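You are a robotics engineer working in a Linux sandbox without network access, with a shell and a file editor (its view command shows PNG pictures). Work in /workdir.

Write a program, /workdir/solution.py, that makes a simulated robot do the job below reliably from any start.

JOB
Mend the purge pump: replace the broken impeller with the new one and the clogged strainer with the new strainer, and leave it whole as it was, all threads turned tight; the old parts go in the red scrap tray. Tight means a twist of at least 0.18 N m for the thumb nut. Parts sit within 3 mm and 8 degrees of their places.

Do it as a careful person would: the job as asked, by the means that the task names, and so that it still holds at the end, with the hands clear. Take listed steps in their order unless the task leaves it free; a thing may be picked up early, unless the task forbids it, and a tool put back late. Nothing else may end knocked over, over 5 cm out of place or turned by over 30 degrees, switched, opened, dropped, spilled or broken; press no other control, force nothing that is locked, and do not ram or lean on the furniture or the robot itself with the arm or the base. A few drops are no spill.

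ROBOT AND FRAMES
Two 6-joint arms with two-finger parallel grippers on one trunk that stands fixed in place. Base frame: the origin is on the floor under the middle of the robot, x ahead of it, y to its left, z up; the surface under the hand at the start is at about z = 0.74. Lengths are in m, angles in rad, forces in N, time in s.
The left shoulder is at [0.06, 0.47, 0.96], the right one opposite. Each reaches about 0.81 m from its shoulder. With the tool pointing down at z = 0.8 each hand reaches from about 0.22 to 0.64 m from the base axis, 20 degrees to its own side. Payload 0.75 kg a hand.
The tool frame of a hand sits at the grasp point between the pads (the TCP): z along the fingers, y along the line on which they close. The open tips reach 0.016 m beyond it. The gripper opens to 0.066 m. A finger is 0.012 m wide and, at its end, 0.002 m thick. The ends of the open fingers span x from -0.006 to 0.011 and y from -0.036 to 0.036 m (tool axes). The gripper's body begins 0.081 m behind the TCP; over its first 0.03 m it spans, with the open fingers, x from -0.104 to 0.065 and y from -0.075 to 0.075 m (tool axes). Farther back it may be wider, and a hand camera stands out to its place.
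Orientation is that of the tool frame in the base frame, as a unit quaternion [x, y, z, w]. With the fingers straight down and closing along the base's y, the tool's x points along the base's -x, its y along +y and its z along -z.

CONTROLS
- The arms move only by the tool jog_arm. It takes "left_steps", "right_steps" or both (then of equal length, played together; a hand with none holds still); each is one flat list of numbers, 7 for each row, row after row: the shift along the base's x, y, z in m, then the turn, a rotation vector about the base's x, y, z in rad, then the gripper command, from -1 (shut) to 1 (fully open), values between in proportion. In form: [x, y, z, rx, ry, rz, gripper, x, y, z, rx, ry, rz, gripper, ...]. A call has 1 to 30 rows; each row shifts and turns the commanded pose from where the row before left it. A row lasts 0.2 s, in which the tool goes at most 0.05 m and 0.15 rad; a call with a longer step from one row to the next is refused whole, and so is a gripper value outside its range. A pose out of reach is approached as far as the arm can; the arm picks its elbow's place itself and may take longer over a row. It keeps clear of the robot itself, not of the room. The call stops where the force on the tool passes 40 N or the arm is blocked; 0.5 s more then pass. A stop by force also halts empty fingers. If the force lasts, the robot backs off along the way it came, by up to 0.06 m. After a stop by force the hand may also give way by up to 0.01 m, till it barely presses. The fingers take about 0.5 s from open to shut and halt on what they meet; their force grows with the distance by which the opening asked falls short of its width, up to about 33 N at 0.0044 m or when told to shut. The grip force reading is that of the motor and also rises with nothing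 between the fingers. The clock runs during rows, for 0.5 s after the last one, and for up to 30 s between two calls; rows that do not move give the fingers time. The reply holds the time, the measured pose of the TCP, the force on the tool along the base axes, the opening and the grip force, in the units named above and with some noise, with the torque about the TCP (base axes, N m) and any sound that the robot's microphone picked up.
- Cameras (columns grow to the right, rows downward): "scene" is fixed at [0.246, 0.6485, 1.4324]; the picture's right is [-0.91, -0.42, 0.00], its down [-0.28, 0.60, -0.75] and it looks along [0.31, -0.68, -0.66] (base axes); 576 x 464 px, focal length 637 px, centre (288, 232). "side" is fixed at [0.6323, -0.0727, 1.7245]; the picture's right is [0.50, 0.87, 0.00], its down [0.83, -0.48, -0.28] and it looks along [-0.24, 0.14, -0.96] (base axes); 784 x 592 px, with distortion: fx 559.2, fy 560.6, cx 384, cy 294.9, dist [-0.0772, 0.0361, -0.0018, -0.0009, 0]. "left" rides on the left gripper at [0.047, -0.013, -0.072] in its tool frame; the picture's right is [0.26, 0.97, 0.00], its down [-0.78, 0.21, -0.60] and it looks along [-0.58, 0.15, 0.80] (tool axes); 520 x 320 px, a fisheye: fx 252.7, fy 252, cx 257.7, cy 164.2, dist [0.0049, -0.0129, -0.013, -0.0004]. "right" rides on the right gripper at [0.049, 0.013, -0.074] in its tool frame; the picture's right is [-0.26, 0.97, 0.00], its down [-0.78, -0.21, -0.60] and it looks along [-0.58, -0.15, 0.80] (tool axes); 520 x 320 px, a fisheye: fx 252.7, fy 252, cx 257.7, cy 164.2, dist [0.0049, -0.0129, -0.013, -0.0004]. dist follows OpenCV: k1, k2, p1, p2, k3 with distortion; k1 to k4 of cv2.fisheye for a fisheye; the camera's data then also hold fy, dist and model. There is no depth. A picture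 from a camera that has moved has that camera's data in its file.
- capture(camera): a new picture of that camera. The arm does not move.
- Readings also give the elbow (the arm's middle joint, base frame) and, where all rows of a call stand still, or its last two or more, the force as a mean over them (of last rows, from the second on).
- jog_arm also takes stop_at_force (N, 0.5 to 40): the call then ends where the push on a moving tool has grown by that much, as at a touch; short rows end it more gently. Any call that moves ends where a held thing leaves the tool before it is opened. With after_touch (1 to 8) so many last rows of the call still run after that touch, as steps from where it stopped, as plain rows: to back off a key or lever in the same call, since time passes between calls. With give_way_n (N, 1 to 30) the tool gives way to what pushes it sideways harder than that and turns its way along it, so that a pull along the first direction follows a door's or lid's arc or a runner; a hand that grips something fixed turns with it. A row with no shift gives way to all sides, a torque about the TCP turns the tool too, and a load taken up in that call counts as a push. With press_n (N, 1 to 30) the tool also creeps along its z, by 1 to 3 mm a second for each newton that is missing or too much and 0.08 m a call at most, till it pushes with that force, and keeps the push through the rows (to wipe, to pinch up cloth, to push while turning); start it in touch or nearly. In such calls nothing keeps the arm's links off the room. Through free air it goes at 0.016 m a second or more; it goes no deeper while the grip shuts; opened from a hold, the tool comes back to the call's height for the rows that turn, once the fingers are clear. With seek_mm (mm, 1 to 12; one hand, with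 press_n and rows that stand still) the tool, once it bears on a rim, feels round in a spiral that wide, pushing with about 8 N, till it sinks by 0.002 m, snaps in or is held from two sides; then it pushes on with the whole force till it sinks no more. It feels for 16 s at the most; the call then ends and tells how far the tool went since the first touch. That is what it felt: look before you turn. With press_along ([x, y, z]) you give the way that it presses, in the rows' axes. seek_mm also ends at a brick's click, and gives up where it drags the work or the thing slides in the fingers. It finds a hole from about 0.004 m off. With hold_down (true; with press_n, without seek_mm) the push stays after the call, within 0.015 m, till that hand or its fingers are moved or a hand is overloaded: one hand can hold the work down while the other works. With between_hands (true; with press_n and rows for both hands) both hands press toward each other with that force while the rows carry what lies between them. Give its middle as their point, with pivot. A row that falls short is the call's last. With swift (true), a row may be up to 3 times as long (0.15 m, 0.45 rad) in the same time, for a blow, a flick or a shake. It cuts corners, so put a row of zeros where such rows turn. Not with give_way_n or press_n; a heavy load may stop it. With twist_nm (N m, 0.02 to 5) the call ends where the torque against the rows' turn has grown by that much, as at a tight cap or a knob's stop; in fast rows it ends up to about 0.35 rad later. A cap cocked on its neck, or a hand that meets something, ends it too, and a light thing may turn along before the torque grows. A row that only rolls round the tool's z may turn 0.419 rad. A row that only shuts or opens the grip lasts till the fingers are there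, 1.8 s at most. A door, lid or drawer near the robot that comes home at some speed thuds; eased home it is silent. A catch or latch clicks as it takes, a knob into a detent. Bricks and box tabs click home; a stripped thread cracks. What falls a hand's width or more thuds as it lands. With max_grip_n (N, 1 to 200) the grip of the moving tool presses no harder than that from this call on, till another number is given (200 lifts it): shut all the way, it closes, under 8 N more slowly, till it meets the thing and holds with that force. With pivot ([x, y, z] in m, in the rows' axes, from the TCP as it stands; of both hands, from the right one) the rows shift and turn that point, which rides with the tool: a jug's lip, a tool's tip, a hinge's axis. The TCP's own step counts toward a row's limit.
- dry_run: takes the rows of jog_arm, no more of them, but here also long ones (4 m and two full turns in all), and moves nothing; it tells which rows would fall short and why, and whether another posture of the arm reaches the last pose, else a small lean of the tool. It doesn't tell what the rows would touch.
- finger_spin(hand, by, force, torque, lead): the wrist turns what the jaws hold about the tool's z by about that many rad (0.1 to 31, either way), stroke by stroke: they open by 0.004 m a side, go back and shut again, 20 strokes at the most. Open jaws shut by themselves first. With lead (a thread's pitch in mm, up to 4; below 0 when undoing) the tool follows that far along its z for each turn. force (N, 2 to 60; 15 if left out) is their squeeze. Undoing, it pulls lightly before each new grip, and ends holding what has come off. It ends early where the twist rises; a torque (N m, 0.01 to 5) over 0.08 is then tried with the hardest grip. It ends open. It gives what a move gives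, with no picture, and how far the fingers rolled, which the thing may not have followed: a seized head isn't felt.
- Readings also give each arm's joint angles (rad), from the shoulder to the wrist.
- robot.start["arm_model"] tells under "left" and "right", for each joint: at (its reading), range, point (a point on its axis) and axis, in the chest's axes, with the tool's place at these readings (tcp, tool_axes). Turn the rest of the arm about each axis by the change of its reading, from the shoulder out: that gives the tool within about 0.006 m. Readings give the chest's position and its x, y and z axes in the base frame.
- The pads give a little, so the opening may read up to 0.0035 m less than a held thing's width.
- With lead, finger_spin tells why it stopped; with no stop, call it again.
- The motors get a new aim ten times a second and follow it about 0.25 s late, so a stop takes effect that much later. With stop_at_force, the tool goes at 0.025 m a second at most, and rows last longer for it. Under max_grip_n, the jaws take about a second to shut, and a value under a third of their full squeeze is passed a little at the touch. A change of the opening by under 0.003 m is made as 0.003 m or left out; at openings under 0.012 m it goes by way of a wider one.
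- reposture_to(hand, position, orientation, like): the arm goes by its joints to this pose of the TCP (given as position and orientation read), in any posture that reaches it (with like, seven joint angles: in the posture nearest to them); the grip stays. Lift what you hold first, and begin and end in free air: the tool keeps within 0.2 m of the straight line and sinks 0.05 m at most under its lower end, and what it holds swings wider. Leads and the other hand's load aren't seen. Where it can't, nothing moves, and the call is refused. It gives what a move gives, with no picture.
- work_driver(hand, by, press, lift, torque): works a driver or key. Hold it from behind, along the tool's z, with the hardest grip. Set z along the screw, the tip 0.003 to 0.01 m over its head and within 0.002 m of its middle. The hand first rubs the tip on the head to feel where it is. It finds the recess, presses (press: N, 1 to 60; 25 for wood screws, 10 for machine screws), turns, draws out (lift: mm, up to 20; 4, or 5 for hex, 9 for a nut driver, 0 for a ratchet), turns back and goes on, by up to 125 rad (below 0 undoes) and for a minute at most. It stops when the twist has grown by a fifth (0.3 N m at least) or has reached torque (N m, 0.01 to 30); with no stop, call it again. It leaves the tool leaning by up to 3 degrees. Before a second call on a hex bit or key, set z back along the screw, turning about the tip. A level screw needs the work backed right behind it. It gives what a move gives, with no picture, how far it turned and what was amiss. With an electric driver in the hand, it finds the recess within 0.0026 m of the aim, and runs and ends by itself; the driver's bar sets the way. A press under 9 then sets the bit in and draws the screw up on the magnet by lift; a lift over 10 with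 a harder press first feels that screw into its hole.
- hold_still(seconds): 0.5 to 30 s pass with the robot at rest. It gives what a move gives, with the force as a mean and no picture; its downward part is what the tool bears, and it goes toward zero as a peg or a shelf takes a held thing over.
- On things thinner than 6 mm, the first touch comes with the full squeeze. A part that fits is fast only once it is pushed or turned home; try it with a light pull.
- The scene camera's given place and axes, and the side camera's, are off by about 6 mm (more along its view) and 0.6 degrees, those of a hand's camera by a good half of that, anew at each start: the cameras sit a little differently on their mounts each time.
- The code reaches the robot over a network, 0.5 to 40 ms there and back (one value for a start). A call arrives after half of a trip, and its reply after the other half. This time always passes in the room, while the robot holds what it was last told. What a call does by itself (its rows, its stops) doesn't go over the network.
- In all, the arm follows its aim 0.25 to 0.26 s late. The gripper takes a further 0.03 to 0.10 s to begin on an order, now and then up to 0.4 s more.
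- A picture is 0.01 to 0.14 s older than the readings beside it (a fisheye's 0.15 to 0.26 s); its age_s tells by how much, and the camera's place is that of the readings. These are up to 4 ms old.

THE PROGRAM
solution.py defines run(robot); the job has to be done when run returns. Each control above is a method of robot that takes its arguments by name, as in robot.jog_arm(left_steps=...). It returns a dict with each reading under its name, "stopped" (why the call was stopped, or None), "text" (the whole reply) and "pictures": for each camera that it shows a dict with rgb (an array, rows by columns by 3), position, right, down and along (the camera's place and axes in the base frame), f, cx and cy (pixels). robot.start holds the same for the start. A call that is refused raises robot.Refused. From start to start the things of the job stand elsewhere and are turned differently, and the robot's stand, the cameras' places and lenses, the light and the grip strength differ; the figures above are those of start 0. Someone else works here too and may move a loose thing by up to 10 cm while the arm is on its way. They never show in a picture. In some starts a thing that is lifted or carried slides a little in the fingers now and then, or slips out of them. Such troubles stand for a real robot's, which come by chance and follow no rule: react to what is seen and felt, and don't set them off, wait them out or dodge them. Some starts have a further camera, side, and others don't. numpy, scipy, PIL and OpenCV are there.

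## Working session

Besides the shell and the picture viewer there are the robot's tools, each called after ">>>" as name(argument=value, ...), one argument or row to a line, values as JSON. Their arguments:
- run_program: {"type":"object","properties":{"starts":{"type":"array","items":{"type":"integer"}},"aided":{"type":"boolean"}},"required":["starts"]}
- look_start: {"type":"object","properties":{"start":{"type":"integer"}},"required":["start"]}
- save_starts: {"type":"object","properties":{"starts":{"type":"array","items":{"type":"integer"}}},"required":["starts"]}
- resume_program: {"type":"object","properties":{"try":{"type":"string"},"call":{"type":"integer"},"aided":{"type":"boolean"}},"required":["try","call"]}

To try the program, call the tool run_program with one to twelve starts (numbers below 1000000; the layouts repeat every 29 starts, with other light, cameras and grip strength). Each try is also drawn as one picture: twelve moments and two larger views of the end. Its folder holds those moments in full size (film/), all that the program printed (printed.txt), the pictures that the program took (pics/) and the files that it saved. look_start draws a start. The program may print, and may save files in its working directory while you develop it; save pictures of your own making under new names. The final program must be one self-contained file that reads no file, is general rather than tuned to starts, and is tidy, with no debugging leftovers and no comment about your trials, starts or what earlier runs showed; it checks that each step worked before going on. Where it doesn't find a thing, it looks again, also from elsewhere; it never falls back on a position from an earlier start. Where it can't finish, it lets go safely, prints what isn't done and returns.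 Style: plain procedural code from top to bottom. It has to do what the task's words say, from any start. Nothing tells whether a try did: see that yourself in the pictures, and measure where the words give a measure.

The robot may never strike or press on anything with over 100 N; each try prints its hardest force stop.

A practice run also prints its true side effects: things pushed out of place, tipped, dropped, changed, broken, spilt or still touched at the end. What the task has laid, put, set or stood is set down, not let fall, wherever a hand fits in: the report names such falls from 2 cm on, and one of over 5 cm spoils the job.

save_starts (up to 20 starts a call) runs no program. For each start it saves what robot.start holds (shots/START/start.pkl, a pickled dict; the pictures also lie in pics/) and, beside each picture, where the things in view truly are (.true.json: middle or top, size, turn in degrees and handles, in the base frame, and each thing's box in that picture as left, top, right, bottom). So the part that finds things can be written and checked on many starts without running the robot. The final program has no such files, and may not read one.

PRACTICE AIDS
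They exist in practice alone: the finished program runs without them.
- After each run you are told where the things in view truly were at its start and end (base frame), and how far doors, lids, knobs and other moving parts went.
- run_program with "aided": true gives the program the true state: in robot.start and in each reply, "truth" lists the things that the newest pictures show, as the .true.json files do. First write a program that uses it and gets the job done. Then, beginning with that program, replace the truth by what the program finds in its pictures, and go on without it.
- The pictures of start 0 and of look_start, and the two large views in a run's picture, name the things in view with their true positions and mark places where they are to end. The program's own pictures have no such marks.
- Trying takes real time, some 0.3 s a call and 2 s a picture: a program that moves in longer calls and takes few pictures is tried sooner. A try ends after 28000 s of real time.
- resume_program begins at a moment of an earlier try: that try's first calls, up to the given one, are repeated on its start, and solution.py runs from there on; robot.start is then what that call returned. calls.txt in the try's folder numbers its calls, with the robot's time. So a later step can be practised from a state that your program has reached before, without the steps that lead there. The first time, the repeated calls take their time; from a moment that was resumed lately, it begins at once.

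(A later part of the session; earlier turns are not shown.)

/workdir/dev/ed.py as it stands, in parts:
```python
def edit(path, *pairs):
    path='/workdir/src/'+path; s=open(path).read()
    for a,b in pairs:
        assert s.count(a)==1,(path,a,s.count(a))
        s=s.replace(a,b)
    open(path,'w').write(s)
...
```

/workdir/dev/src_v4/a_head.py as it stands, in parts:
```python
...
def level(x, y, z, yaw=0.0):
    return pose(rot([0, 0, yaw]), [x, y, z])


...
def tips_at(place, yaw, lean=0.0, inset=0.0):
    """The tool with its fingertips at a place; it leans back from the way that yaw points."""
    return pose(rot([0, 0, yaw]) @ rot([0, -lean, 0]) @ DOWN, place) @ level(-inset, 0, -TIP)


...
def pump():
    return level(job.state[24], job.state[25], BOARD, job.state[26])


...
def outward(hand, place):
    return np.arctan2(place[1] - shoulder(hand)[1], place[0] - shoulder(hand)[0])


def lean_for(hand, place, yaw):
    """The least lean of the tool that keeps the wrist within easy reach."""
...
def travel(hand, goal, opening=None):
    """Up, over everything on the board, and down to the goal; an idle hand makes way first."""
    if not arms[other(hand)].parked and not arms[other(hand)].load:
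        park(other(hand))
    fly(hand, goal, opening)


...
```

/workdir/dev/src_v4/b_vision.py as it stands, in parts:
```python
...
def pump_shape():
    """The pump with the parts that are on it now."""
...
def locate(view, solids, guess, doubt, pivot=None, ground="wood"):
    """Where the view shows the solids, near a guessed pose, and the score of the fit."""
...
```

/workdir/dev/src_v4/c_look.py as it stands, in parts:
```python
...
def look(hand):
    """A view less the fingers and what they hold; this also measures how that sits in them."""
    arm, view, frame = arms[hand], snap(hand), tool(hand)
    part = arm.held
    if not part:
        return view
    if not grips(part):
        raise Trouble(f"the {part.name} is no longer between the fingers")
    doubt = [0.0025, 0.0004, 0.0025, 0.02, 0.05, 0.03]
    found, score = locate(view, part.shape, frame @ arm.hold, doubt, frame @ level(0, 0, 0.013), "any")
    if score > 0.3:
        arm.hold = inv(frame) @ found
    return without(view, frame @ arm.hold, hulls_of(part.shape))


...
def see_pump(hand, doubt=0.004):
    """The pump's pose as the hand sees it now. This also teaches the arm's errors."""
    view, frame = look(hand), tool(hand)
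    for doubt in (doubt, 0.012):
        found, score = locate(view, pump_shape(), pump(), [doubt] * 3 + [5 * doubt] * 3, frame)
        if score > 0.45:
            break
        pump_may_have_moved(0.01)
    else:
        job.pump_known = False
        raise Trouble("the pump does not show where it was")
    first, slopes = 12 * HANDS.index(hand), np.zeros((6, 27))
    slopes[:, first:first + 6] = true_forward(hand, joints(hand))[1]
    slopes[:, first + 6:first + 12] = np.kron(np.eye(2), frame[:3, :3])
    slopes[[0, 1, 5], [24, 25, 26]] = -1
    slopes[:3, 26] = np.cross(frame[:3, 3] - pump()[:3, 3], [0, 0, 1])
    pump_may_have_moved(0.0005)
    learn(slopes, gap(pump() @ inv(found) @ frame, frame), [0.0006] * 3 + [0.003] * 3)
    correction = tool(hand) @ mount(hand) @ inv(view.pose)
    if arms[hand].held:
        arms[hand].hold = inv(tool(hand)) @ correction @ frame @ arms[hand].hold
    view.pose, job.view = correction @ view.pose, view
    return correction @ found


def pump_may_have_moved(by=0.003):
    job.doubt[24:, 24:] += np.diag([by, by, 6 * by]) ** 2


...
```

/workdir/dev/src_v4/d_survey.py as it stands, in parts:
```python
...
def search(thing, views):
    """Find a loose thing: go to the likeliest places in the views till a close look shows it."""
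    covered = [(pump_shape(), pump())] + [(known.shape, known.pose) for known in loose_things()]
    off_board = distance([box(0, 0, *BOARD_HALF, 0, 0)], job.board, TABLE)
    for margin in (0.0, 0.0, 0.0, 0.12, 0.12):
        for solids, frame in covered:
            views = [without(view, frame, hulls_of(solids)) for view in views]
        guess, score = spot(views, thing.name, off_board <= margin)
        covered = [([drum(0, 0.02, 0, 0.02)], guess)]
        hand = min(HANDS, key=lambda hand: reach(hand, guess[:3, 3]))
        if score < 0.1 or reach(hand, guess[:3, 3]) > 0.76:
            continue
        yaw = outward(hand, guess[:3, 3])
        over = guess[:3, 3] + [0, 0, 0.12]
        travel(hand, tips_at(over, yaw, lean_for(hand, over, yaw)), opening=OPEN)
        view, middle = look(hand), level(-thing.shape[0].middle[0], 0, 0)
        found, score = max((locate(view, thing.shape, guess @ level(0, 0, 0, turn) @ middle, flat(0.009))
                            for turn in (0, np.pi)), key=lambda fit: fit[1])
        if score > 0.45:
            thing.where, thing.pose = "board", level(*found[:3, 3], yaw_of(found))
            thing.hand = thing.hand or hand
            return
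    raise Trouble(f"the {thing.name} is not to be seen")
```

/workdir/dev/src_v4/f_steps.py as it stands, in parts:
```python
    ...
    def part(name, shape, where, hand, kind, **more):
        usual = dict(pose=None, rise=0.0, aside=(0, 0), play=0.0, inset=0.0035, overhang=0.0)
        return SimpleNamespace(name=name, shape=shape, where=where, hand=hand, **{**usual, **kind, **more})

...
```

```bash
cd /workdir; cat src/e_skills.py
```

```text
# ---------------------------------------------------------------- choosing grasps and places

def room_at(points, skip):
    """How far each point is from the nearest thing on the board, but for one."""
    room = distance(pump_shape(), pump(), points)
    for thing in loose_things():
        if thing is not skip:
            room = np.minimum(room, distance(thing.shape, thing.pose, points))
    return room


def hand_points(opening):
    """Points on the fingers and under the gripper's body, in the tool's frame."""
    points = list(lattice(-0.104, 0.065, 0.075, 0.01875).reshape(-1, 3) - [0, 0, 0.075])
    for back in np.linspace(0, 0.06, 7):
        points += [(x, side * (opening / 2 + 0.002 + 0.43 * back), TIP - back)
                   for x in (0.008 + 0.25 * back, -0.002 - 0.35 * back) for side in (-1, 1)]
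    return np.array(points)


def footprint(solids):
    return np.vstack(hulls_of(solids[:1]))[::2] * [1, 1, 0]


def inside_board(points):
    return (BOARD_HALF - np.abs(apply(inv(job.board), points)[..., :2])).min(-1)


def board_places(hand):
    places = apply(job.board, lattice(-BOARD_HALF[0], *BOARD_HALF, 0.01).reshape(-1, 3))
    return places[(np.abs(reach(hand, places) - 0.42) < 0.13) & (places[:, 0] > 0.28)]


def lengthwise(hand):
    """The yaw that points from this hand's end of the pump to its middle."""
    return yaw_of(pump()) + np.pi * (hand == "right")


def yaw_on_pump(part):
    """The yaw at which the fingers have room beside the part in its seat."""
    if part.kind == "cover":
        return yaw_of(pump()) + np.pi / 2
    if part.kind == "nut":
        return lengthwise(part.hand) + STROKE / 2
    if part.kind == "end":
        return lengthwise(part.hand)
    return outward(part.hand, apply(pump(), part.seat))


def lean_on_pump(part):
    return 0 if part.kind == "nut" else lean_for(part.hand, apply(pump(), part.seat), yaw_on_pump(part))


def grasp(part, frame, yaw, lean):
    return tips_at(apply(frame, [0, 0, part.grip]), yaw, lean, part.inset)


def carrying(part, frame, yaw):
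    """The tool's pose that puts the held part at a frame. A round part may take any yaw."""
    hold = arms[part.hand].hold
    if part.kind != "cover":
        frame = level(*frame[:3, 3], yaw - yaw_of(inv(hold)))
    return frame @ inv(hold)


def free_spot(part):
    """A pose on the bare board for the part, with room for the hand and for the cover."""
    hand, best = part.hand, -np.inf
    places = board_places(hand)
    spare = np.full(len(places), np.inf)
    if part.kind == "nut" and job.cover.where == "pump":
        spare = distance(job.cover.shape, free_spot(job.cover), places) - 0.03
    for yaw in -SIDE[hand] * np.arange(-0.5, 1.8, 0.26):
        frame = level(0, 0, 0, yaw - np.pi / 2)
        foot = places[:, None] + apply(frame, footprint(part.shape))
        fingers = apply(grasp(part, frame, yaw, lean_on_pump(part)), hand_points(part.opening))
        room = np.min([inside_board(foot).min(1) + part.overhang, room_at(foot, part).min(1),
                       room_at(places[:, None] + fingers, part).min(1) + 0.01, spare], 0)
        merit = np.minimum(room, 0.05) - 0.05 * np.abs(reach(hand, places) - 0.44)
        merit -= 0.002 * abs(yaw + 0.6 * SIDE[hand])
        if merit.max() > best:
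            best, choice = merit.max(), level(*places[merit.argmax()]) @ frame
    if best < 0:
        raise Trouble(f"there is no room on the board for the {part.name}")
    return choice


# ---------------------------------------------------------------- taking and placing

def close_in(part, find, yaw, lean):
    """Bring the open fingers down round a part, looking on the way; give back its pose."""
    hand, above = part.hand, max(solid.high for solid in part.shape) - part.grip + 0.01
    move(hand, raised(grasp(part, find(0.007), yaw, lean), above + 0.003), opening=part.opening)
    goal = grasp(part, find(0.003), yaw, lean)
    settle(hand, raised(goal, above), across=0.0013, height=0.004)
    creep(hand, goal)
    found = find(0.002)
    settle(hand, grasp(part, found, yaw, lean), height=0.0015)
    return found


def take_hold(part, found):
    arm = arms[part.hand]
    send(part.hand, [0.0])
    if not grips(part):
        raise Trouble(f"the fingers did not close on the {part.name}")
    arm.hold = inv(tool(part.hand)) @ found
    arm.hold[1, 3] -= apply(arm.hold, [0, 0, part.grip])[1]
    arm.held, part.where = part, "hand"


def let_go(part, where):
    arm = arms[part.hand]
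    relax(part.hand)
    frame = tool(part.hand) @ arm.hold
    part.where, part.pose, arm.held = where, level(*frame[:3, 3], yaw_of(frame)), None
    send(part.hand, [part.opening])


def foot(part, frame):
    """Where the foot of the held part is in a frame."""
    return (inv(frame) @ tool(part.hand) @ arms[part.hand].hold)[:3, 3]


def foot_height(part, frame):
    return foot(part, frame)[2]


def reach_on_pump(part, yaw, lean):
    """Bring the fingers round a part that sits on the pump; give back its pose."""
    travel(part.hand, raised(grasp(part, seat_of(part, pump()), yaw, lean), 0.05), opening=OPEN)
    pump_may_have_moved()
    return close_in(part, lambda doubt: seat_of(part, see_pump(part.hand, doubt)), yaw, lean)


def draw_out(part):
    """Lift the held part out of its seat in short pulls, too weak to lift the pump along."""
    stuck = 0
    while foot_height(part, pump()) < part.entry + 0.004:
        before = foot_height(part, pump())
        creep(part.hand, raised(tool(part.hand), 0.01), speed=0.012)
        stuck += foot_height(part, pump()) < before + 0.003
        if stuck == 2:
            let_go(part, "pump")
            raise Trouble(f"the {part.name} does not come free")
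    look(part.hand)


def take_from_board(part, least_lean):
    """Take a part with at least that lean, from a side where there is room."""
    hand, place, choices = part.hand, part.pose[:3, 3], []
    for turn in np.linspace(-1.4, 1.4, 15):
        yaw = yaw_of(part.pose) + np.pi / 2 if part.kind == "cover" else outward(hand, place) + turn
        lean = max(least_lean, lean_for(hand, place, yaw))
        frame = grasp(part, part.pose, yaw, lean)
        room = room_at(apply(frame, hand_points(part.opening)), part).min()
        short = norm(gap(within_reach(hand, frame), frame))
        choices.append((min(room, 0.015) - 0.004 * abs(turn) - 10 * short, yaw, lean))
    yaw, lean = max(choices)[1:]
    travel(hand, raised(grasp(part, part.pose, yaw, lean), 0.05), opening=part.opening)
    take_hold(part, close_in(part, lambda doubt: see_loose(hand, part, doubt), yaw, lean))
    creep(hand, raised(tool(hand), 0.012))
    look(hand)


def set_down(part, frame, where):
    """Lower the held part to a frame till it bears there, and let go."""
    hand, yaw = part.hand, yaw_of(frame) + np.pi / 2
    travel(hand, raised(carrying(part, frame, yaw), 0.04))
    look(hand)
    goal = carrying(part, frame, yaw)
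    move(hand, raised(goal, 0.008), speed=0.06)
    for _ in range(3):
        creep(hand, raised(tool(hand), -foot_height(part, frame) - 0.002), press=True)
        if foot_height(part, frame) < 0.004:
            let_go(part, where)
            move(hand, raised(tool(hand), 0.03), speed=0.06)
            return
    raise Trouble(f"something is in the way under the {part.name}")


def press_home(part, over):
    """Press the held part down till it sinks no more. Turning helps a nut over its stud's tip."""
    hand, rest = part.hand, part.seat[2] + part.rise
    for _ in range(8):
        before = foot_height(part, pump())
        creep(hand, over(max(min(before, part.entry) - 0.006, rest - 0.004)), press=True)
        note('press', hand, pump())
        if part.kind == "nut" and foot_height(part, pump()) > rest + 0.002:
            roll = max(arms[hand].aim[5] - 0.6, stroke_ends(hand)[0])
            send(hand, 2 * [rolled(hand, roll)])
            note('twiddle', hand, pump())
        if before - foot_height(part, pump()) < 0.001:
            return


def fit_in(part):
    """Lower the held part into its seat; where it lands on the rim, lift it and aim anew."""
    hand, yaw = part.hand, yaw_on_pump(part)

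    def over(height):
        return carrying(part, seat_of(part, found @ aside, height), yaw)

    found, aside = pump(), level(0, 0.04 * (part.kind == "cover"), 0)
    travel(hand, over(0.115))
    pump_may_have_moved()
    found, aside = see_pump(hand, 0.006), np.eye(4)
    move(hand, over(0.115), over(part.entry + 0.008), speed=0.08)
    for x, y in ((0, 0), (0, 0), (0, -1), (1, 0), (-1, 0), (0, 1)):
        found, aside = see_pump(hand, 0.002), level(0.001 * x, 0.001 * y, 0)
        settle(hand, over(part.entry + 0.005), across=0.0006, yaw=0.006 if part.kind == "cover" else 0.1)
        note('hover', hand, found)
        press_home(part, over)
        found = see_pump(hand, 0.002)
        note('seen', hand, found)
        *offset, height = foot(part, seat_of(part, found))
        if height < 0.003:
            part.aside = np.clip(offset, -part.play, part.play)
            let_go(part, "pump")
            return
        creep(hand, over(part.entry + 0.006))
    set_down(part, free_spot(part), "board")
    raise Trouble(f"the {part.name} does not go into its seat")


# ---------------------------------------------------------------- the nuts

def stroke_ends(hand):
    """The two rolls between which the fingers stay clear of the domes."""
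    middle = joints(hand)[5] + wrap(lengthwise(hand) - yaw_of(tool(hand)))
    middle = np.clip(middle, -2.95 + STROKE / 2, 2.95 - STROKE / 2)
    return middle - STROKE / 2, middle + STROKE / 2


def centre_on_nut(nut):
    """Open the fingers and set them true on the nut; give back how high it is seen to stand."""
    hand = nut.hand
    send(hand, [nut.opening] + 2 * [rolled(hand, stroke_ends(hand)[1])])
    found, rise = see_nut(nut)
    note('nut', hand, found, 'rise %.1f seen %.1f' % (nut.rise * 1000, 1000 * rise))
    settle(hand, grasp(nut, seat_of(nut, found), yaw_of(tool(hand)), 0), height=0.002, tries=4)
    return rise


def grip_nut(nut, roll):
    send(nut.hand, [nut.opening, rolled(nut.hand, roll), 0.0])
    if not grips(nut):
        raise Trouble(f"the fingers did not close on the {nut.name}")


def turn_nut(nut, roll):
    """Turn the gripped nut to that roll; give back the torque that it sets against tightening."""
    hand = nut.hand
    nut.rise = np.clip(nut.rise + PITCH * (roll - joints(hand)[5]) / (2 * np.pi), 0, THREAD)
    send(hand, [rolled(hand, roll)], twist_nm=0.8)
    note('stroke', hand, pump())
    return job.reply[hand + "_ft_torque"][2]


def unscrew(nut):
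    reach_on_pump(nut, yaw_on_pump(nut), 0)
    strokes = int(((THREAD - nut.rise) / PITCH + 0.8) * 2 * np.pi / STROKE)
    for left in reversed(range(strokes)):
        low, high = stroke_ends(nut.hand)
        grip_nut(nut, low)
        turn_nut(nut, high)
        if left % 4 == 0:
            centre_on_nut(nut)
    return seat_of(nut, pump())


def screw_down(nut):
    """Run the nut down, and near the cover go by small steps till it has firmly resisted."""
    excess = 0
    for stroke in range(40):
        if stroke % 4 == 0:
            nut.rise = np.clip((nut.rise + centre_on_nut(nut)) / 2, 0, THREAD)
        low, roll = stroke_ends(nut.hand)
        grip_nut(nut, roll)
        step = STROKE if nut.rise > 0.0007 else 0.3
        while roll > low and excess < FIRM:
            roll = max(low, roll - step)
            twist = turn_nut(nut, roll)
            excess += max(0, twist - TWIST)
            step = 0.12 if twist > 0.6 * TWIST else 0.3
        if excess >= FIRM:
            if centre_on_nut(nut) < 0.001:
                nut.rise = 0.0
                return
            break
    raise Trouble(f"the {nut.name} does not come tight on the cover")


# ---------------------------------------------------------------- shifting the pump

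def nut_reach(frame):
    return max(reach(nut.hand, apply(frame, nut.seat)) for nut in job.nuts)


def handy_pose():
    """The nearest pose of the pump in which each hand reaches its nut upright."""
    shifts, best = lattice(-0.1, 0.1, 0.1, 0.005).reshape(-1, 3), np.inf
    for turn in np.arange(-0.7, 0.71, 0.07):
        frame = pump() @ level(0, 0, 0, turn)
        cost = norm(shifts, axis=1) + 0.15 * abs(turn)
        for nut in job.nuts:
            cost += 10 * np.maximum(reach(nut.hand, apply(frame, nut.seat) + shifts) - 0.548, 0)
        for thing in loose_things():
            points = apply(thing.pose, footprint(thing.shape)) - shifts[:, None]
            cost += 15 * np.maximum(0.025 - distance(PUMP_BASE[:1], frame, points).min(1), 0)
        cost -= np.minimum(inside_board(apply(frame, footprint(PUMP_BASE)) + shifts[:, None]).min(1), 0)
        if cost.min() < best:
            best, goal = cost.min(), level(*shifts[cost.argmin()]) @ frame
    return goal


def steady_board(hand, away_from):
    """Press the shut fingers on a bare spot of the board."""
    places = board_places(hand)
    places = places[(inside_board(places) > 0.025) & (room_at(places, None) > 0.04)]
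    place = places[norm(places - away_from, axis=1).argmax()]
    travel(hand, raised(tips_at(place, 0), 0.012), opening=0.001)
    creep(hand, raised(tips_at(place, 0), -0.002), press=True)
    arms[hand].load = -14
    creep(hand, raised(tool(hand), -0.001), press=True)
    note('steady', hand, level(*place))


def shift_pump(goal):
    """Slide the pump by its nearer end, taking some of its weight; the other hand holds the board."""
    end = min(job.ends, key=lambda end: reach(end.hand, apply(pump() + goal, end.seat) / 2))
    hand, yaw = end.hand, yaw_on_pump(end)
    lean = 0.15 + max(lean_for(hand, apply(frame, end.seat), yaw + gap(frame, pump())[5])
                      for frame in (pump(), goal))
    steady_board(other(hand), (pump() + goal)[:3, 3] / 2)
    found = reach_on_pump(end, yaw, lean) @ inv(seat_of(end, np.eye(4)))
    send(hand, [0.0])
    if not grips(end):
        raise Trouble("the fingers did not close on the pump")
    start, hold, path, lag = tool(hand), inv(found) @ tool(hand), [joints(hand)], np.zeros(6)
    change = gap(goal @ hold, start) * [1, 1, 0, 0, 0, 1]
    length = norm(change[:3]) + 0.05 * abs(change[5])
    arms[hand].load, job.pump_known = 7, False
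    for share in np.minimum(np.arange(0.008, length + 0.07, 0.008) / length, 1):
        angles = true_inverse(hand, raised(partway(start, change, share), 0.001), joints(hand))
        path = list(np.linspace(path[-1], angles + lag, 3)[1:])
        follow(hand, path, press=True)
        lag += (angles - joints(hand)) * [0.5, 0, 0, 0.5, 0.5, 0.5]
        rest = change - gap(tool(hand), start)
        note('drag', hand, None, np.round(rest * 1000), job.reply[hand + '_wrist_force'])
        if norm(rest[:2]) + 0.05 * abs(rest[5]) < 0.005:
            break
    arms[hand].load = 0
    relax(hand)
    frame = tool(hand) @ inv(hold)
    job.state[24:] = frame[0, 3], frame[1, 3], yaw_of(frame)
    send(hand, [OPEN])
    move(hand, raised(tool(hand), 0.06), speed=0.06)
    arms[other(hand)].load = 0
    park(other(hand))
    pump_may_have_moved(0.01)
    see_pump(hand, 0.007)
    job.pump_known = True
```

```bash
cd /workdir; cat src/f_steps.py
```

```text
# ---------------------------------------------------------------- the steps of the job

def begin(robot):
    job.robot, job.reply, job.rounds, job.pump_known = robot, robot.start, 0, False
    arm_doubt = [0.015, 0.012, 0.015, 0.04, 0.04, 0.025] + [0.0004, 0.0004, 0.0006] + [0.003] * 3
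    job.state, job.doubt = np.zeros(27), np.diag(2 * arm_doubt + [0.03, 0.03, 0.2]) ** 2
    for index, hand in enumerate(HANDS):
        side = SIDE[hand]
        axes = [[0.2566 * side, -0.7758, -0.5764], [0.9665, 0.2058 * side, 0.1532 * side],
                [0, -0.5964, 0.8027]]
        arms[hand] = SimpleNamespace(model=arm_model(robot.start, hand), opening=OPEN, held=None,
                                     load=0, parked=False, calibrated=False, wood=np.zeros(3),
                                     mount=pose(square(axes), [0.0485, -0.0128 * side, -0.0745]))
        # At the start the tool hangs a little under the pose that it is told to hold.
        told = pose(DOWN @ rot([0.0033 * side, -0.0014, 0.0032 * side]), robot.start[hand + "_position"])
        arms[hand].aim = inverse(hand, raised(told, 0.0074), joints(hand))
        # The joints' errors mostly cancel at the fingertips.
        slopes = np.zeros((3, 27))
        slopes[:, 12 * index:12 * index + 6] = forward(hand, np.array([0.9, 0.7, 1.1, 0, 1.35, 0]))[1][:3]
        learn(slopes, np.zeros(3), [0.004] * 3)
    list_parts()


def list_parts():
    """Heights: the fingertips grip that far over a part's foot; at entry its foot meets the pump."""
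    def part(name, shape, where, hand, kind, **more):
        usual = dict(pose=None, rise=0.0, aside=(0, 0), play=0.0, inset=0.0035, overhang=0.0)
        return SimpleNamespace(name=name, shape=shape, where=where, hand=hand, **{**usual, **kind, **more})

    impeller = dict(kind="impeller", width=0.013, opening=0.027, grip=0.017, entry=0.071,
                    seat=(-0.0215, 0, 0.054))
    strainer = dict(kind="strainer", width=0.023, opening=0.035, grip=0.019, entry=0.066,
                    seat=(0.029, 0, 0.054))
    nut = dict(kind="nut", width=0.0247, opening=0.034, grip=0.009, entry=0.0885, inset=0.0)
    cover = dict(kind="cover", grip=0.013, entry=0.0885, play=0.0012, overhang=0.02)
    end = dict(kind="end", width=0.056, opening=OPEN, grip=-0.012)
    # Each hand takes the cover by the dome on its side; the cover's frame stands under that dome.
    job.domes = [part("cover", shifted(COVER, -x, 0, 0), "pump", hand, cover, seat=(x, 0, 0.066),
                      width=size, opening=size + 0.012)
                 for hand, x, size in (("right", 0.029, 0.0343), ("left", -0.022, 0.026))]
    job.cover = SimpleNamespace(**vars(job.domes[0]))
    job.ends = [part("pump", COVER[:1], "pump", hand, end, seat=(-SIDE[hand] * 0.05, 0, 0.066))
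                for hand in HANDS]
    job.nuts = [part(hand + " nut", NUT, "pump", hand, nut, seat=(-SIDE[hand] * STUD, 0, 0.074))
                for hand in HANDS]
    job.old = [part("broken impeller", impeller_shape("brown", "grime"), "pump", None, impeller),
               part("clogged strainer", strainer_shape("brown", "grime"), "pump", None, strainer)]
    job.new = [part("new impeller", impeller_shape("white", "ivory"), "lost", None, impeller),
               part("new strainer", strainer_shape("white", "ivory"), "lost", None, strainer)]
    job.parts = [job.cover, *job.nuts, *job.old, *job.new]
    job.tray = part("scrap tray", TRAY, "lost", None, dict(kind="tray"))


def find_things():
    """Find whatever is not where it was known to be."""
    if not job.pump_known:
        find_pump()
    lost = [thing for thing in [job.tray] + job.parts if thing.where == "lost"]
    if lost:
        views = look_around()
        find_board(views)
        for thing in lost:
            search(thing, views)


def get_bearings():
    for hand in HANDS:
        park(hand)
    find_things()
    job.home = pump()


def bring_within_reach():
    find_things()
    for _ in range(3):
        if nut_reach(pump()) > 0.56:
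            shift_pump(handy_pose())
    if nut_reach(pump()) > 0.57:
        raise Trouble("the pump is still too far off")
    vars(job.cover).update(vars(min(job.domes, key=lean_on_pump)))


def fetch(part, lean=0.0):
    """Get the part into its hand, wherever it is."""
    find_things()
    lean = max(lean, lean_on_pump(part))
    if part.where == "pump":
        take_hold(part, unscrew(part) if part.kind == "nut" else reach_on_pump(part, yaw_on_pump(part), lean))
        draw_out(part)
    elif part.where != "hand":
        take_from_board(part, lean)


def lay_aside(part):
    find_things()
    if part.where != "board":
        fetch(part)
        set_down(part, free_spot(part), "board")
        see_loose(part.hand, part, 0.003)


def scrap(part):
    def place():
        middle = apply(job.tray.pose, [0.025 if part.kind == "impeller" else -0.025, 0, 0.004])
        return middle, outward(hand, middle)

    hand = part.hand = part.hand or job.tray.hand
    fetch(part, lean_for(hand, *place()))
    travel(hand, carrying(part, raised(job.tray.pose, 0.1), place()[1]))
    see_loose(hand, job.tray, 0.007)
    middle, yaw = place()
    set_down(part, level(*middle[:2], BOARD + 0.004, yaw - np.pi / 2), "tray")


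def fit(part):
    fetch(part)
    fit_in(part)


def screw_on(nut):
    find_things()
    if nut.where == "pump":
        reach_on_pump(nut, yaw_on_pump(nut), 0)
    else:
        fit(nut)
    screw_down(nut)


def put_back():
    find_things()
    for _ in range(2):
        change = gap(job.home, pump())
        if norm(change[:3]) > 0.03 or abs(change[5]) > 0.3:
            shift_pump(job.home)
    for hand in working_first():
        park(hand)


def recover(hand):
    """After a trouble: note what has slipped, and bring the hand up into free air."""
    arm = arms[hand]
    part, arm.load = arm.held, 0
    if part and not grips(part):
        part.where, arm.held = "lost", None
    elif part and foot_height(part, pump()) < part.entry - 0.003:
        if norm(foot(part, seat_of(part, pump()))[:2]) < 0.005:
            let_go(part, "pump")
    relax(hand)
    if not arm.held and arm.opening == 0:
        send(hand, [min(OPEN, width(hand) + 0.01)])
    move(hand, overhead(tool(hand)), speed=0.06)


def carry_out(name, step, *things):
    """Try a step a few times; tell whether it worked."""
    for attempt in range(5):
        try:
            for hand in working_first() if attempt else ():
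                recover(hand)
            step(*things)
            return True
        except (Trouble, job.robot.Refused) as trouble:
            print(f"Trouble trying to {name}: {trouble}")
    return False


def withdraw():
    for hand in working_first():
        recover(hand)
        if arms[hand].held:
            set_down(arms[hand].held, free_spot(arms[hand].held), "board")
        park(hand)


def run(robot):
    begin(robot)
    steps = [("find the pump and the parts", get_bearings),
             ("slide the pump within reach of both hands", bring_within_reach)]
    steps += [(f"take off the {part.name}", lay_aside, part) for part in job.nuts + [job.cover]]
    for old, new in zip(job.old, job.new):
        steps += [(f"put the {old.name} in the tray", scrap, old), (f"fit the {new.name}", fit, new)]
    steps += [("fit the cover", fit, job.cover)]
    steps += [(f"screw the {nut.name} tight", screw_on, nut) for nut in job.nuts]
    steps += [("put the pump back in its place", put_back)]
    while steps and carry_out(*steps[0]):
        steps.pop(0)
    if steps:
        carry_out("let go safely", withdraw)
        print("Not done: " + "; ".join(step[0] for step in steps))
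    else:
        print("The pump is mended.")
```

```bash
cd /workdir; cat dev/ed.py dev/build.py dev/devsol.py; cat dev/wrap.py; cat dev/summ.sh; ls runs | awk -F_ '{a[$1]=a[$1]" "$2} END{for(k in a) print k, a[k]}' | sed 's/start//g' | sort
```

```text
def edit(path, *pairs):
    path='/workdir/src/'+path; s=open(path).read()
    for a,b in pairs:
        assert s.count(a)==1,(path,a,s.count(a))
        s=s.replace(a,b)
    open(path,'w').write(s)
def between(path,a,b=None):
    s=open('/workdir/src/'+path).read(); i=s.index(a); return s[i:(s.index(b,i) if b else None)]
import sys,re; sys.path.insert(0,'/workdir/dev')
import wrap
s=re.sub(r'(?m)^ *note\(.*\n','',wrap.source()); compile(s,'solution.py','exec'); open('/workdir/solution.py','w').write(s)
print(s.count('\n'),'lines; longest',max(map(len,s.split('\n'))))
import sys; sys.path.insert(0,'/workdir/dev')
from wrap import *
def run(robot): probe(robot,lambda P,r:P.run(r))
"""development wrapper: logging, marks, resume"""
import sys,glob,types,pickle,time,traceback,os
import numpy as np, cv2
def source(): return ''.join(open(f).read() for f in sorted(glob.glob('/workdir/src/[a-z]_*.py'))).rstrip()+'\n'
def load(path=None):
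    P=types.ModuleType('P')
    if path: open(path,'w').write(source())
    exec(compile(source(),os.path.abspath(path or 'P.py'),'exec'),P.__dict__); return P
mm=lambda v:' '.join('%.1f'%(x*1000) for x in np.ravel(v))
D=types.SimpleNamespace(n=0,k=0,truth=None,log=[],fits=[],pics=[])
class Recorder:
    def __init__(s,robot): s.robot=robot; s.start=robot.start; s.Refused=robot.Refused
    def __getattr__(s,name):
        def f(**kw):
            r=getattr(s.robot,name)(**kw); D.n+=1
            if name=='capture':
                D.truth=r.get('truth'); p=r['pictures'][kw['camera']]; p['n']=D.n; p['truth']=D.truth; p['cam']=kw['camera']
            else:
                D.log.append((D.n,name,kw,r)); odd=[l for l in r['text'].split('\n') if any(w in l for w in('reach','sound','heard','stopped'))]
                if odd or r['stopped']: print('  !',D.n,r['stopped'],odd)
            return r
        return f
def draw(P,view,solids,T,f=2,ground='wood'):
    im=(255*(view.picture['rgb']/255.)**.75).astype(np.uint8); im=cv2.resize(im,None,fx=f,fy=f,interpolation=cv2.INTER_CUBIC)
    fit=P.refine(view,P.outline(solids,ground),P.inv(view.pose)@T,np.eye(4),np.full(6,1e-9),np.zeros(6),(2.5,))
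    if fit.score:
        for u,w in zip(P.pixels(view.picture,P.apply(P.inv(view.pose)@T,fit.points)),fit.weight): cv2.circle(im,tuple(int(round(v*16)) for v in (u+.5)*f-.5),16 if f>1.5 else 8,(0,255,0) if w>.35 else (255,0,0),-1,cv2.LINE_AA,4)
    return im
def true(name,near=None):
    c=[t for t in D.truth or [] if name in t['name'] and 'tilt' in t]
    if near is not None: c.sort(key=lambda t:np.linalg.norm(np.array(t['centre'])-near))
    return c[0] if c else None
def tname(p): return 'thumb nut' if 'nut' in p.name else p.name
def tstr(t): return '%s y%d t%d'%(' '.join('%d'%round(x*1000) for x in t['centre']),t['yaw'],t['tilt']) if t else ''
def hook(P):
    loc=P.locate
    def locate(view,solids,guess,doubt,pivot=None,ground='wood'):
        T,s=loc(view,solids,guess,doubt,pivot,ground); who=sys._getframe(1).f_code.co_name
        D.fits.append(dict(n=D.n,who=who,picture=view.picture,pose=view.pose,clear=np.packbits(view.clear),solids=solids,guess=guess,doubt=doubt,pivot=pivot,ground=ground,T=T,score=s))
        e=P.gap(T,guess); print('   fit',D.n,who,'%.2f'%s,'d',mm(e[:3]),'|',' '.join('%d'%round(x*1000) for x in e[3:]),'at',mm(T[:3,3])); return T,s
    P.locate=locate
    def note(tag,hand,found=None,*more):
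        r=P.job.reply; a=P.arms[hand]; s=''
        if a.held and found is not None:
            R=P.inv(found)@P.tool(hand)@a.hold; s='foot %s tilt %s yaw %d'%(mm(R[:3,3]-a.held.seat),mm(R[:2,2]),P.yaw_of(R)*1000 if a.held is P.job.cover else 0)
        elif found is not None: s='tip '+mm(P.apply(P.inv(found)@P.tool(hand),[0,0,.016]))
        print(' ',D.n,tag,s,'defl',*np.round((a.aim-P.aim_for(hand,P.joints(hand)))*1000).astype(int),'w',mm(P.width(hand)),'Fz',r[hand+'_wrist_force'][2],'M',r[hand+'_ft_torque'][2],*more)
    P.note=note
    def spy(name):
        f=getattr(P,name)
        def g(*a,**k):
            T,s=f(*a,**k); print('   spot',D.n,sys._getframe(1).f_code.co_name,'%.2f'%s,mm(T[:2,3]),'%d'%np.degrees(P.yaw_of(T))); return T,s
        setattr(P,name,g)
    spy('best_pose')
    co=P.carry_out
    def carry_out(name,*a):
        ok=co(name,*a); D.k+=1; print('STEP',name,ok); mark(P,'%d'%D.k); return ok
    P.carry_out=carry_out
def mark(P,tag):
    pickle.dump(({k:v for k,v in vars(P.job).items() if k!='robot'},P.arms,D.n),open(f'state_{tag}.pkl','wb'))
    print('MARK',tag,D.n,'t',P.job.reply['time'],'|',*['%s %s;'%(t['name'].replace('purge pump ','')[:9],tstr(t)) for t in D.truth or [] if 'tilt' in t and 'shirt' not in t['name']])
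def restore(P,robot,f):
    s,a,D.n=pickle.load(open(f,'rb')); vars(P.job).update(s); P.arms.update(a); P.job.robot=robot
def probe(robot,main):
    robot=Recorder(robot); t=time.time(); out=sys.stdout; sys.stdout=open('out.txt','w',1); P=load('P.py'); hook(P)
    try: main(P,robot)
    except Exception: print(traceback.format_exc()[-900:])
    finally: pickle.dump((D.log,D.fits),open('log.pkl','wb')); print('real %d cpu %d'%(time.time()-t,time.process_time())); sys.stdout=out
def from_truth(P,T=None):
    D.truth=T or D.truth; j=P.job
    for p in j.new+[j.tray]:
        t=true(p.name)
        if t and p.where in('board','lost'): p.where='board'; p.pose=P.level(*t['centre'][:2],P.BOARD,np.radians(t['yaw'])); p.hand=min(P.HANDS,key=lambda h:P.reach(h,p.pose[:3,3]))
    t=true('board'); j.board=P.level(*t['centre'][:2],P.BOARD,np.radians(t['yaw']))
def fits(run): return pickle.load(open(f'/workdir/runs/{run}/log.pkl','rb'))[1]
def view(P,f):
    v=P.view_of(f['picture']); v.pose=f['pose']; v.clear=np.unpackbits(f['clear'])[:v.clear.size].reshape(v.clear.shape); return v
for d in runs/$1_start*; do echo "== $d $(tail -1 $d/out.txt) hovers $(grep -c hover $d/out.txt)"; grep -E "^  !|Trouble|False|Error|Not done" $d/out.txt | cut -c1-150; grep -E "stroke|STEP screw" $d/out.txt | awk '{ if ($2=="stroke") {a=b;b=c;c=$NF} else printf "  twist %s %s %s;",a,b,c } END {print ""}'; done
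003  0
004  0 10 22 4
005  0
006  0 3
007  0 14 19 2
008  0 10 22 9
009  0 14 3
010  1 11 5 6 7 8
011  0
013  0
014  1 10 20 27 3 6
015  1 20 27 6
016  12 19 21 33 58 9
017  1 12 18 20 27 3
018  12 18 20 23 27
019  0 12 16 19 20 23 27 9
020  0 16 19 3
021  100 101 102 103 104 105 106 107 108 109 110 3
```

```bash
cd /workdir; cat > /tmp/e1.py <<'EOF'
import sys; sys.path.insert(0,'/workdir/dev')
from ed import *
edit('d_survey.py',("""        yaw = outward(hand, guess[:3, 3])
        over = guess[:3, 3] + [0, 0, 0.12]
        travel(hand, tips_at(over, yaw, lean_for(hand, over, yaw)), opening=OPEN)
""","""        place, yaw = guess[:3, 3], outward(hand, guess[:3, 3])
        travel(hand, tips_at(place, yaw, 0.6 * lean_for(hand, place, yaw)) @ level(0.02, 0, -0.125), OPEN)
"""))
edit('c_look.py',("""    for doubt in (doubt, 0.012):
        found, score = locate(view, pump_shape(), pump(), [doubt] * 3 + [5 * doubt] * 3, frame)
        if score > 0.45:
""","""    for doubt in (doubt, 0.012):
        found, score = locate(view, pump_shape(), pump(), [doubt] * 3 + [5 * doubt] * 3, frame)
        if score > (0.45 if doubt > 0.002 else 0.35):
"""),
("""    doubt = [0.0025, 0.0004, 0.0025, 0.02, 0.05, 0.03]
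    found, score = locate(view, part.shape, frame @ arm.hold, doubt, frame @ level(0, 0, 0.013), "any")
    if score > 0.3:
        arm.hold = inv(frame) @ found
""","""    doubt, guess, best = np.array([0.0025, 0.0004, 0.0025, 0.02, 0.05, 0.03]), frame @ arm.hold, 0.3
    for doubt in (doubt, doubt * [2.5, 1, 2.5, 1, 4, 1]):
        found, score = locate(view, part.shape, guess, doubt, frame @ level(0, 0, 0.013), "any")
        if score > best:
            arm.hold, best = inv(frame) @ found, score + 0.1
        if score > 0.5:
            break
"""))
EOF
python3 /tmp/e1.py; cat dev/slip.py; grep -h " look " runs/021_start*/out.txt | awk '{print $4}' | sort -n | awk '{a[NR]=$1} END{print NR; for(i=0;i<=20;i++) printf "%s ",a[int(1+(NR-1)*i/20)]; print ""}'
```

```text
import pickle,numpy as np,sys
log=pickle.load(open(f'/workdir/runs/{sys.argv[1]}/log.pkl','rb'))[0]
for i,e in enumerate(log):
  if e[3]['stopped']:
    for n,name,kw,r in log[i-4:i+1]:
        h='left' if 'left_steps' in kw else 'right'; S=np.array(kw[h+'_steps']).reshape(-1,7); print(n,r['time'],r[h+'_position'],r[h+'_width'],len(S),(S[:,:3].sum(0)*1000).round(),r['stopped'] or '')
378
0.31 0.44 0.51 0.56 0.58 0.60 0.62 0.64 0.65 0.65 0.66 0.67 0.68 0.69 0.70 0.71 0.73 0.76 0.78 0.81 0.87 
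```

```bash
cd /workdir; python3 dev/slip.py 021 2>&1 | tail -30; grep -n -B12 -A12 "^  !" runs/021_start3/out.txt | cut -c1-200 | head -60
```

```text
Traceback (most recent call last):
  File "/workdir/dev/slip.py", line 2, in <module>
    log=pickle.load(open(f'/workdir/runs/{sys.argv[1]}/log.pkl','rb'))[0]
                    ~~~~^^^^^^^^^^^^^^^^^^^^^^^^^^^^^^^^^^^^^^^^^^^^^
FileNotFoundError: [Errno 2] No such file or directory: '/workdir/runs/021/log.pkl'
54-  113 stroke tip -65.6 1.1 86.8 defl 0 3 3 3 -4 8 w 24.3 Fz -0.3 M 0.01
55-   fit 115 see_pump 0.70 d 0.1 0.3 -0.0 | 0 1 0 at 385.3 6.0 749.0
56-   fit 115 see_nut 0.65 d -0.0 -0.0 -0.0 | 0 0 0 at 364.8 68.7 828.4
57-  115 nut tip -65.3 0.6 86.8 defl 0 3 3 2 -4 4 w 34.2 Fz 0.2 M -0.04 rise 5.4 seen 5.4
58-  117 stroke tip -65.0 1.0 86.8 defl 0 3 3 3 -2 14 w 25.1 Fz 4.4 M -0.07
59-  119 stroke tip -65.7 0.1 86.0 defl 0 3 0 0 -2 9 w 24.3 Fz 2.7 M -0.03
60-  121 stroke tip -65.3 0.7 86.5 defl 0 3 2 2 -2 11 w 24.7 Fz 1.0 M -0.01
61-  123 stroke tip -65.8 1.6 86.0 defl 2 3 0 2 0 12 w 24.7 Fz 1.3 M -0.01
62-   fit 125 see_pump 0.70 d 0.5 0.1 -0.1 | -1 2 2 at 385.9 6.0 748.9
63-   fit 125 see_nut 0.65 d -0.0 0.0 0.1 | 0 0 0 at 365.4 68.7 829.1
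64-  125 nut tip -65.3 0.8 86.0 defl 2 3 0 0 2 6 w 33.8 Fz 0.3 M -0.05 rise 6.0 seen 6.1
65-   fit 130 look 0.67 d -0.1 -0.1 0.0 | 3 3 -1 at 365.0 69.6 842.7
66:  ! 131 stopped in row 4 (left hand): the held thing left the tool; the commanded pose is now the measured one ['stopped in row 4 (left hand): the held thing left the tool; the commanded pose is no
67-Trouble trying to take off the left nut: the left arm stopped in row 4 (left hand): the held thing left the tool; the commanded pose is now the measured one
68-   spot 149 find_board 0.77 430.0 30.0 -90
69-   spot 149 spot 1.16 310.0 105.0 0
70-   fit 152 <genexpr> 0.33 d 5.4 11.9 -1.3 | 0 0 0 at 315.4 116.9 747.7
71-   fit 152 <genexpr> 0.33 d 5.4 11.8 -1.2 | 0 0 0 at 315.4 116.8 747.8
72-   spot 152 spot 0.31 433.0 339.0 0
73-   fit 155 <genexpr> 0.26 d 6.5 30.5 0.3 | 0 0 0 at 439.5 369.5 749.3
74-   fit 155 <genexpr> 0.25 d 5.4 30.3 0.3 | 0 0 0 at 438.4 369.3 749.3
75-   spot 155 spot 0.25 409.0 -201.0 0
76-   fit 159 <genexpr> 0.18 d 23.9 -0.7 0.4 | 0 0 0 at 432.9 -201.7 749.4
77-   fit 159 <genexpr> 0.18 d 24.0 -0.6 0.3 | 0 0 0 at 433.0 -201.6 749.3
78-   spot 159 spot 0.53 421.0 447.0 0
```

```bash
cd /workdir; cat > /tmp/e2.py <<'EOF'
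import sys; sys.path.insert(0,'/workdir/dev')
from ed import *
edit('c_look.py',("""        if score > (0.45 if doubt > 0.002 else 0.35):
            break
        pump_may_have_moved(0.01)
    else:
""","""        if score > 0.45:
            break
        pump_may_have_moved(0.01)
    if score < (0.35 if arms[hand].held else 0.45):
"""))
EOF
python3 /tmp/e2.py; python3 dev/build.py; cp -r src dev/src_v5
```

```text
1507 lines; longest 110
```

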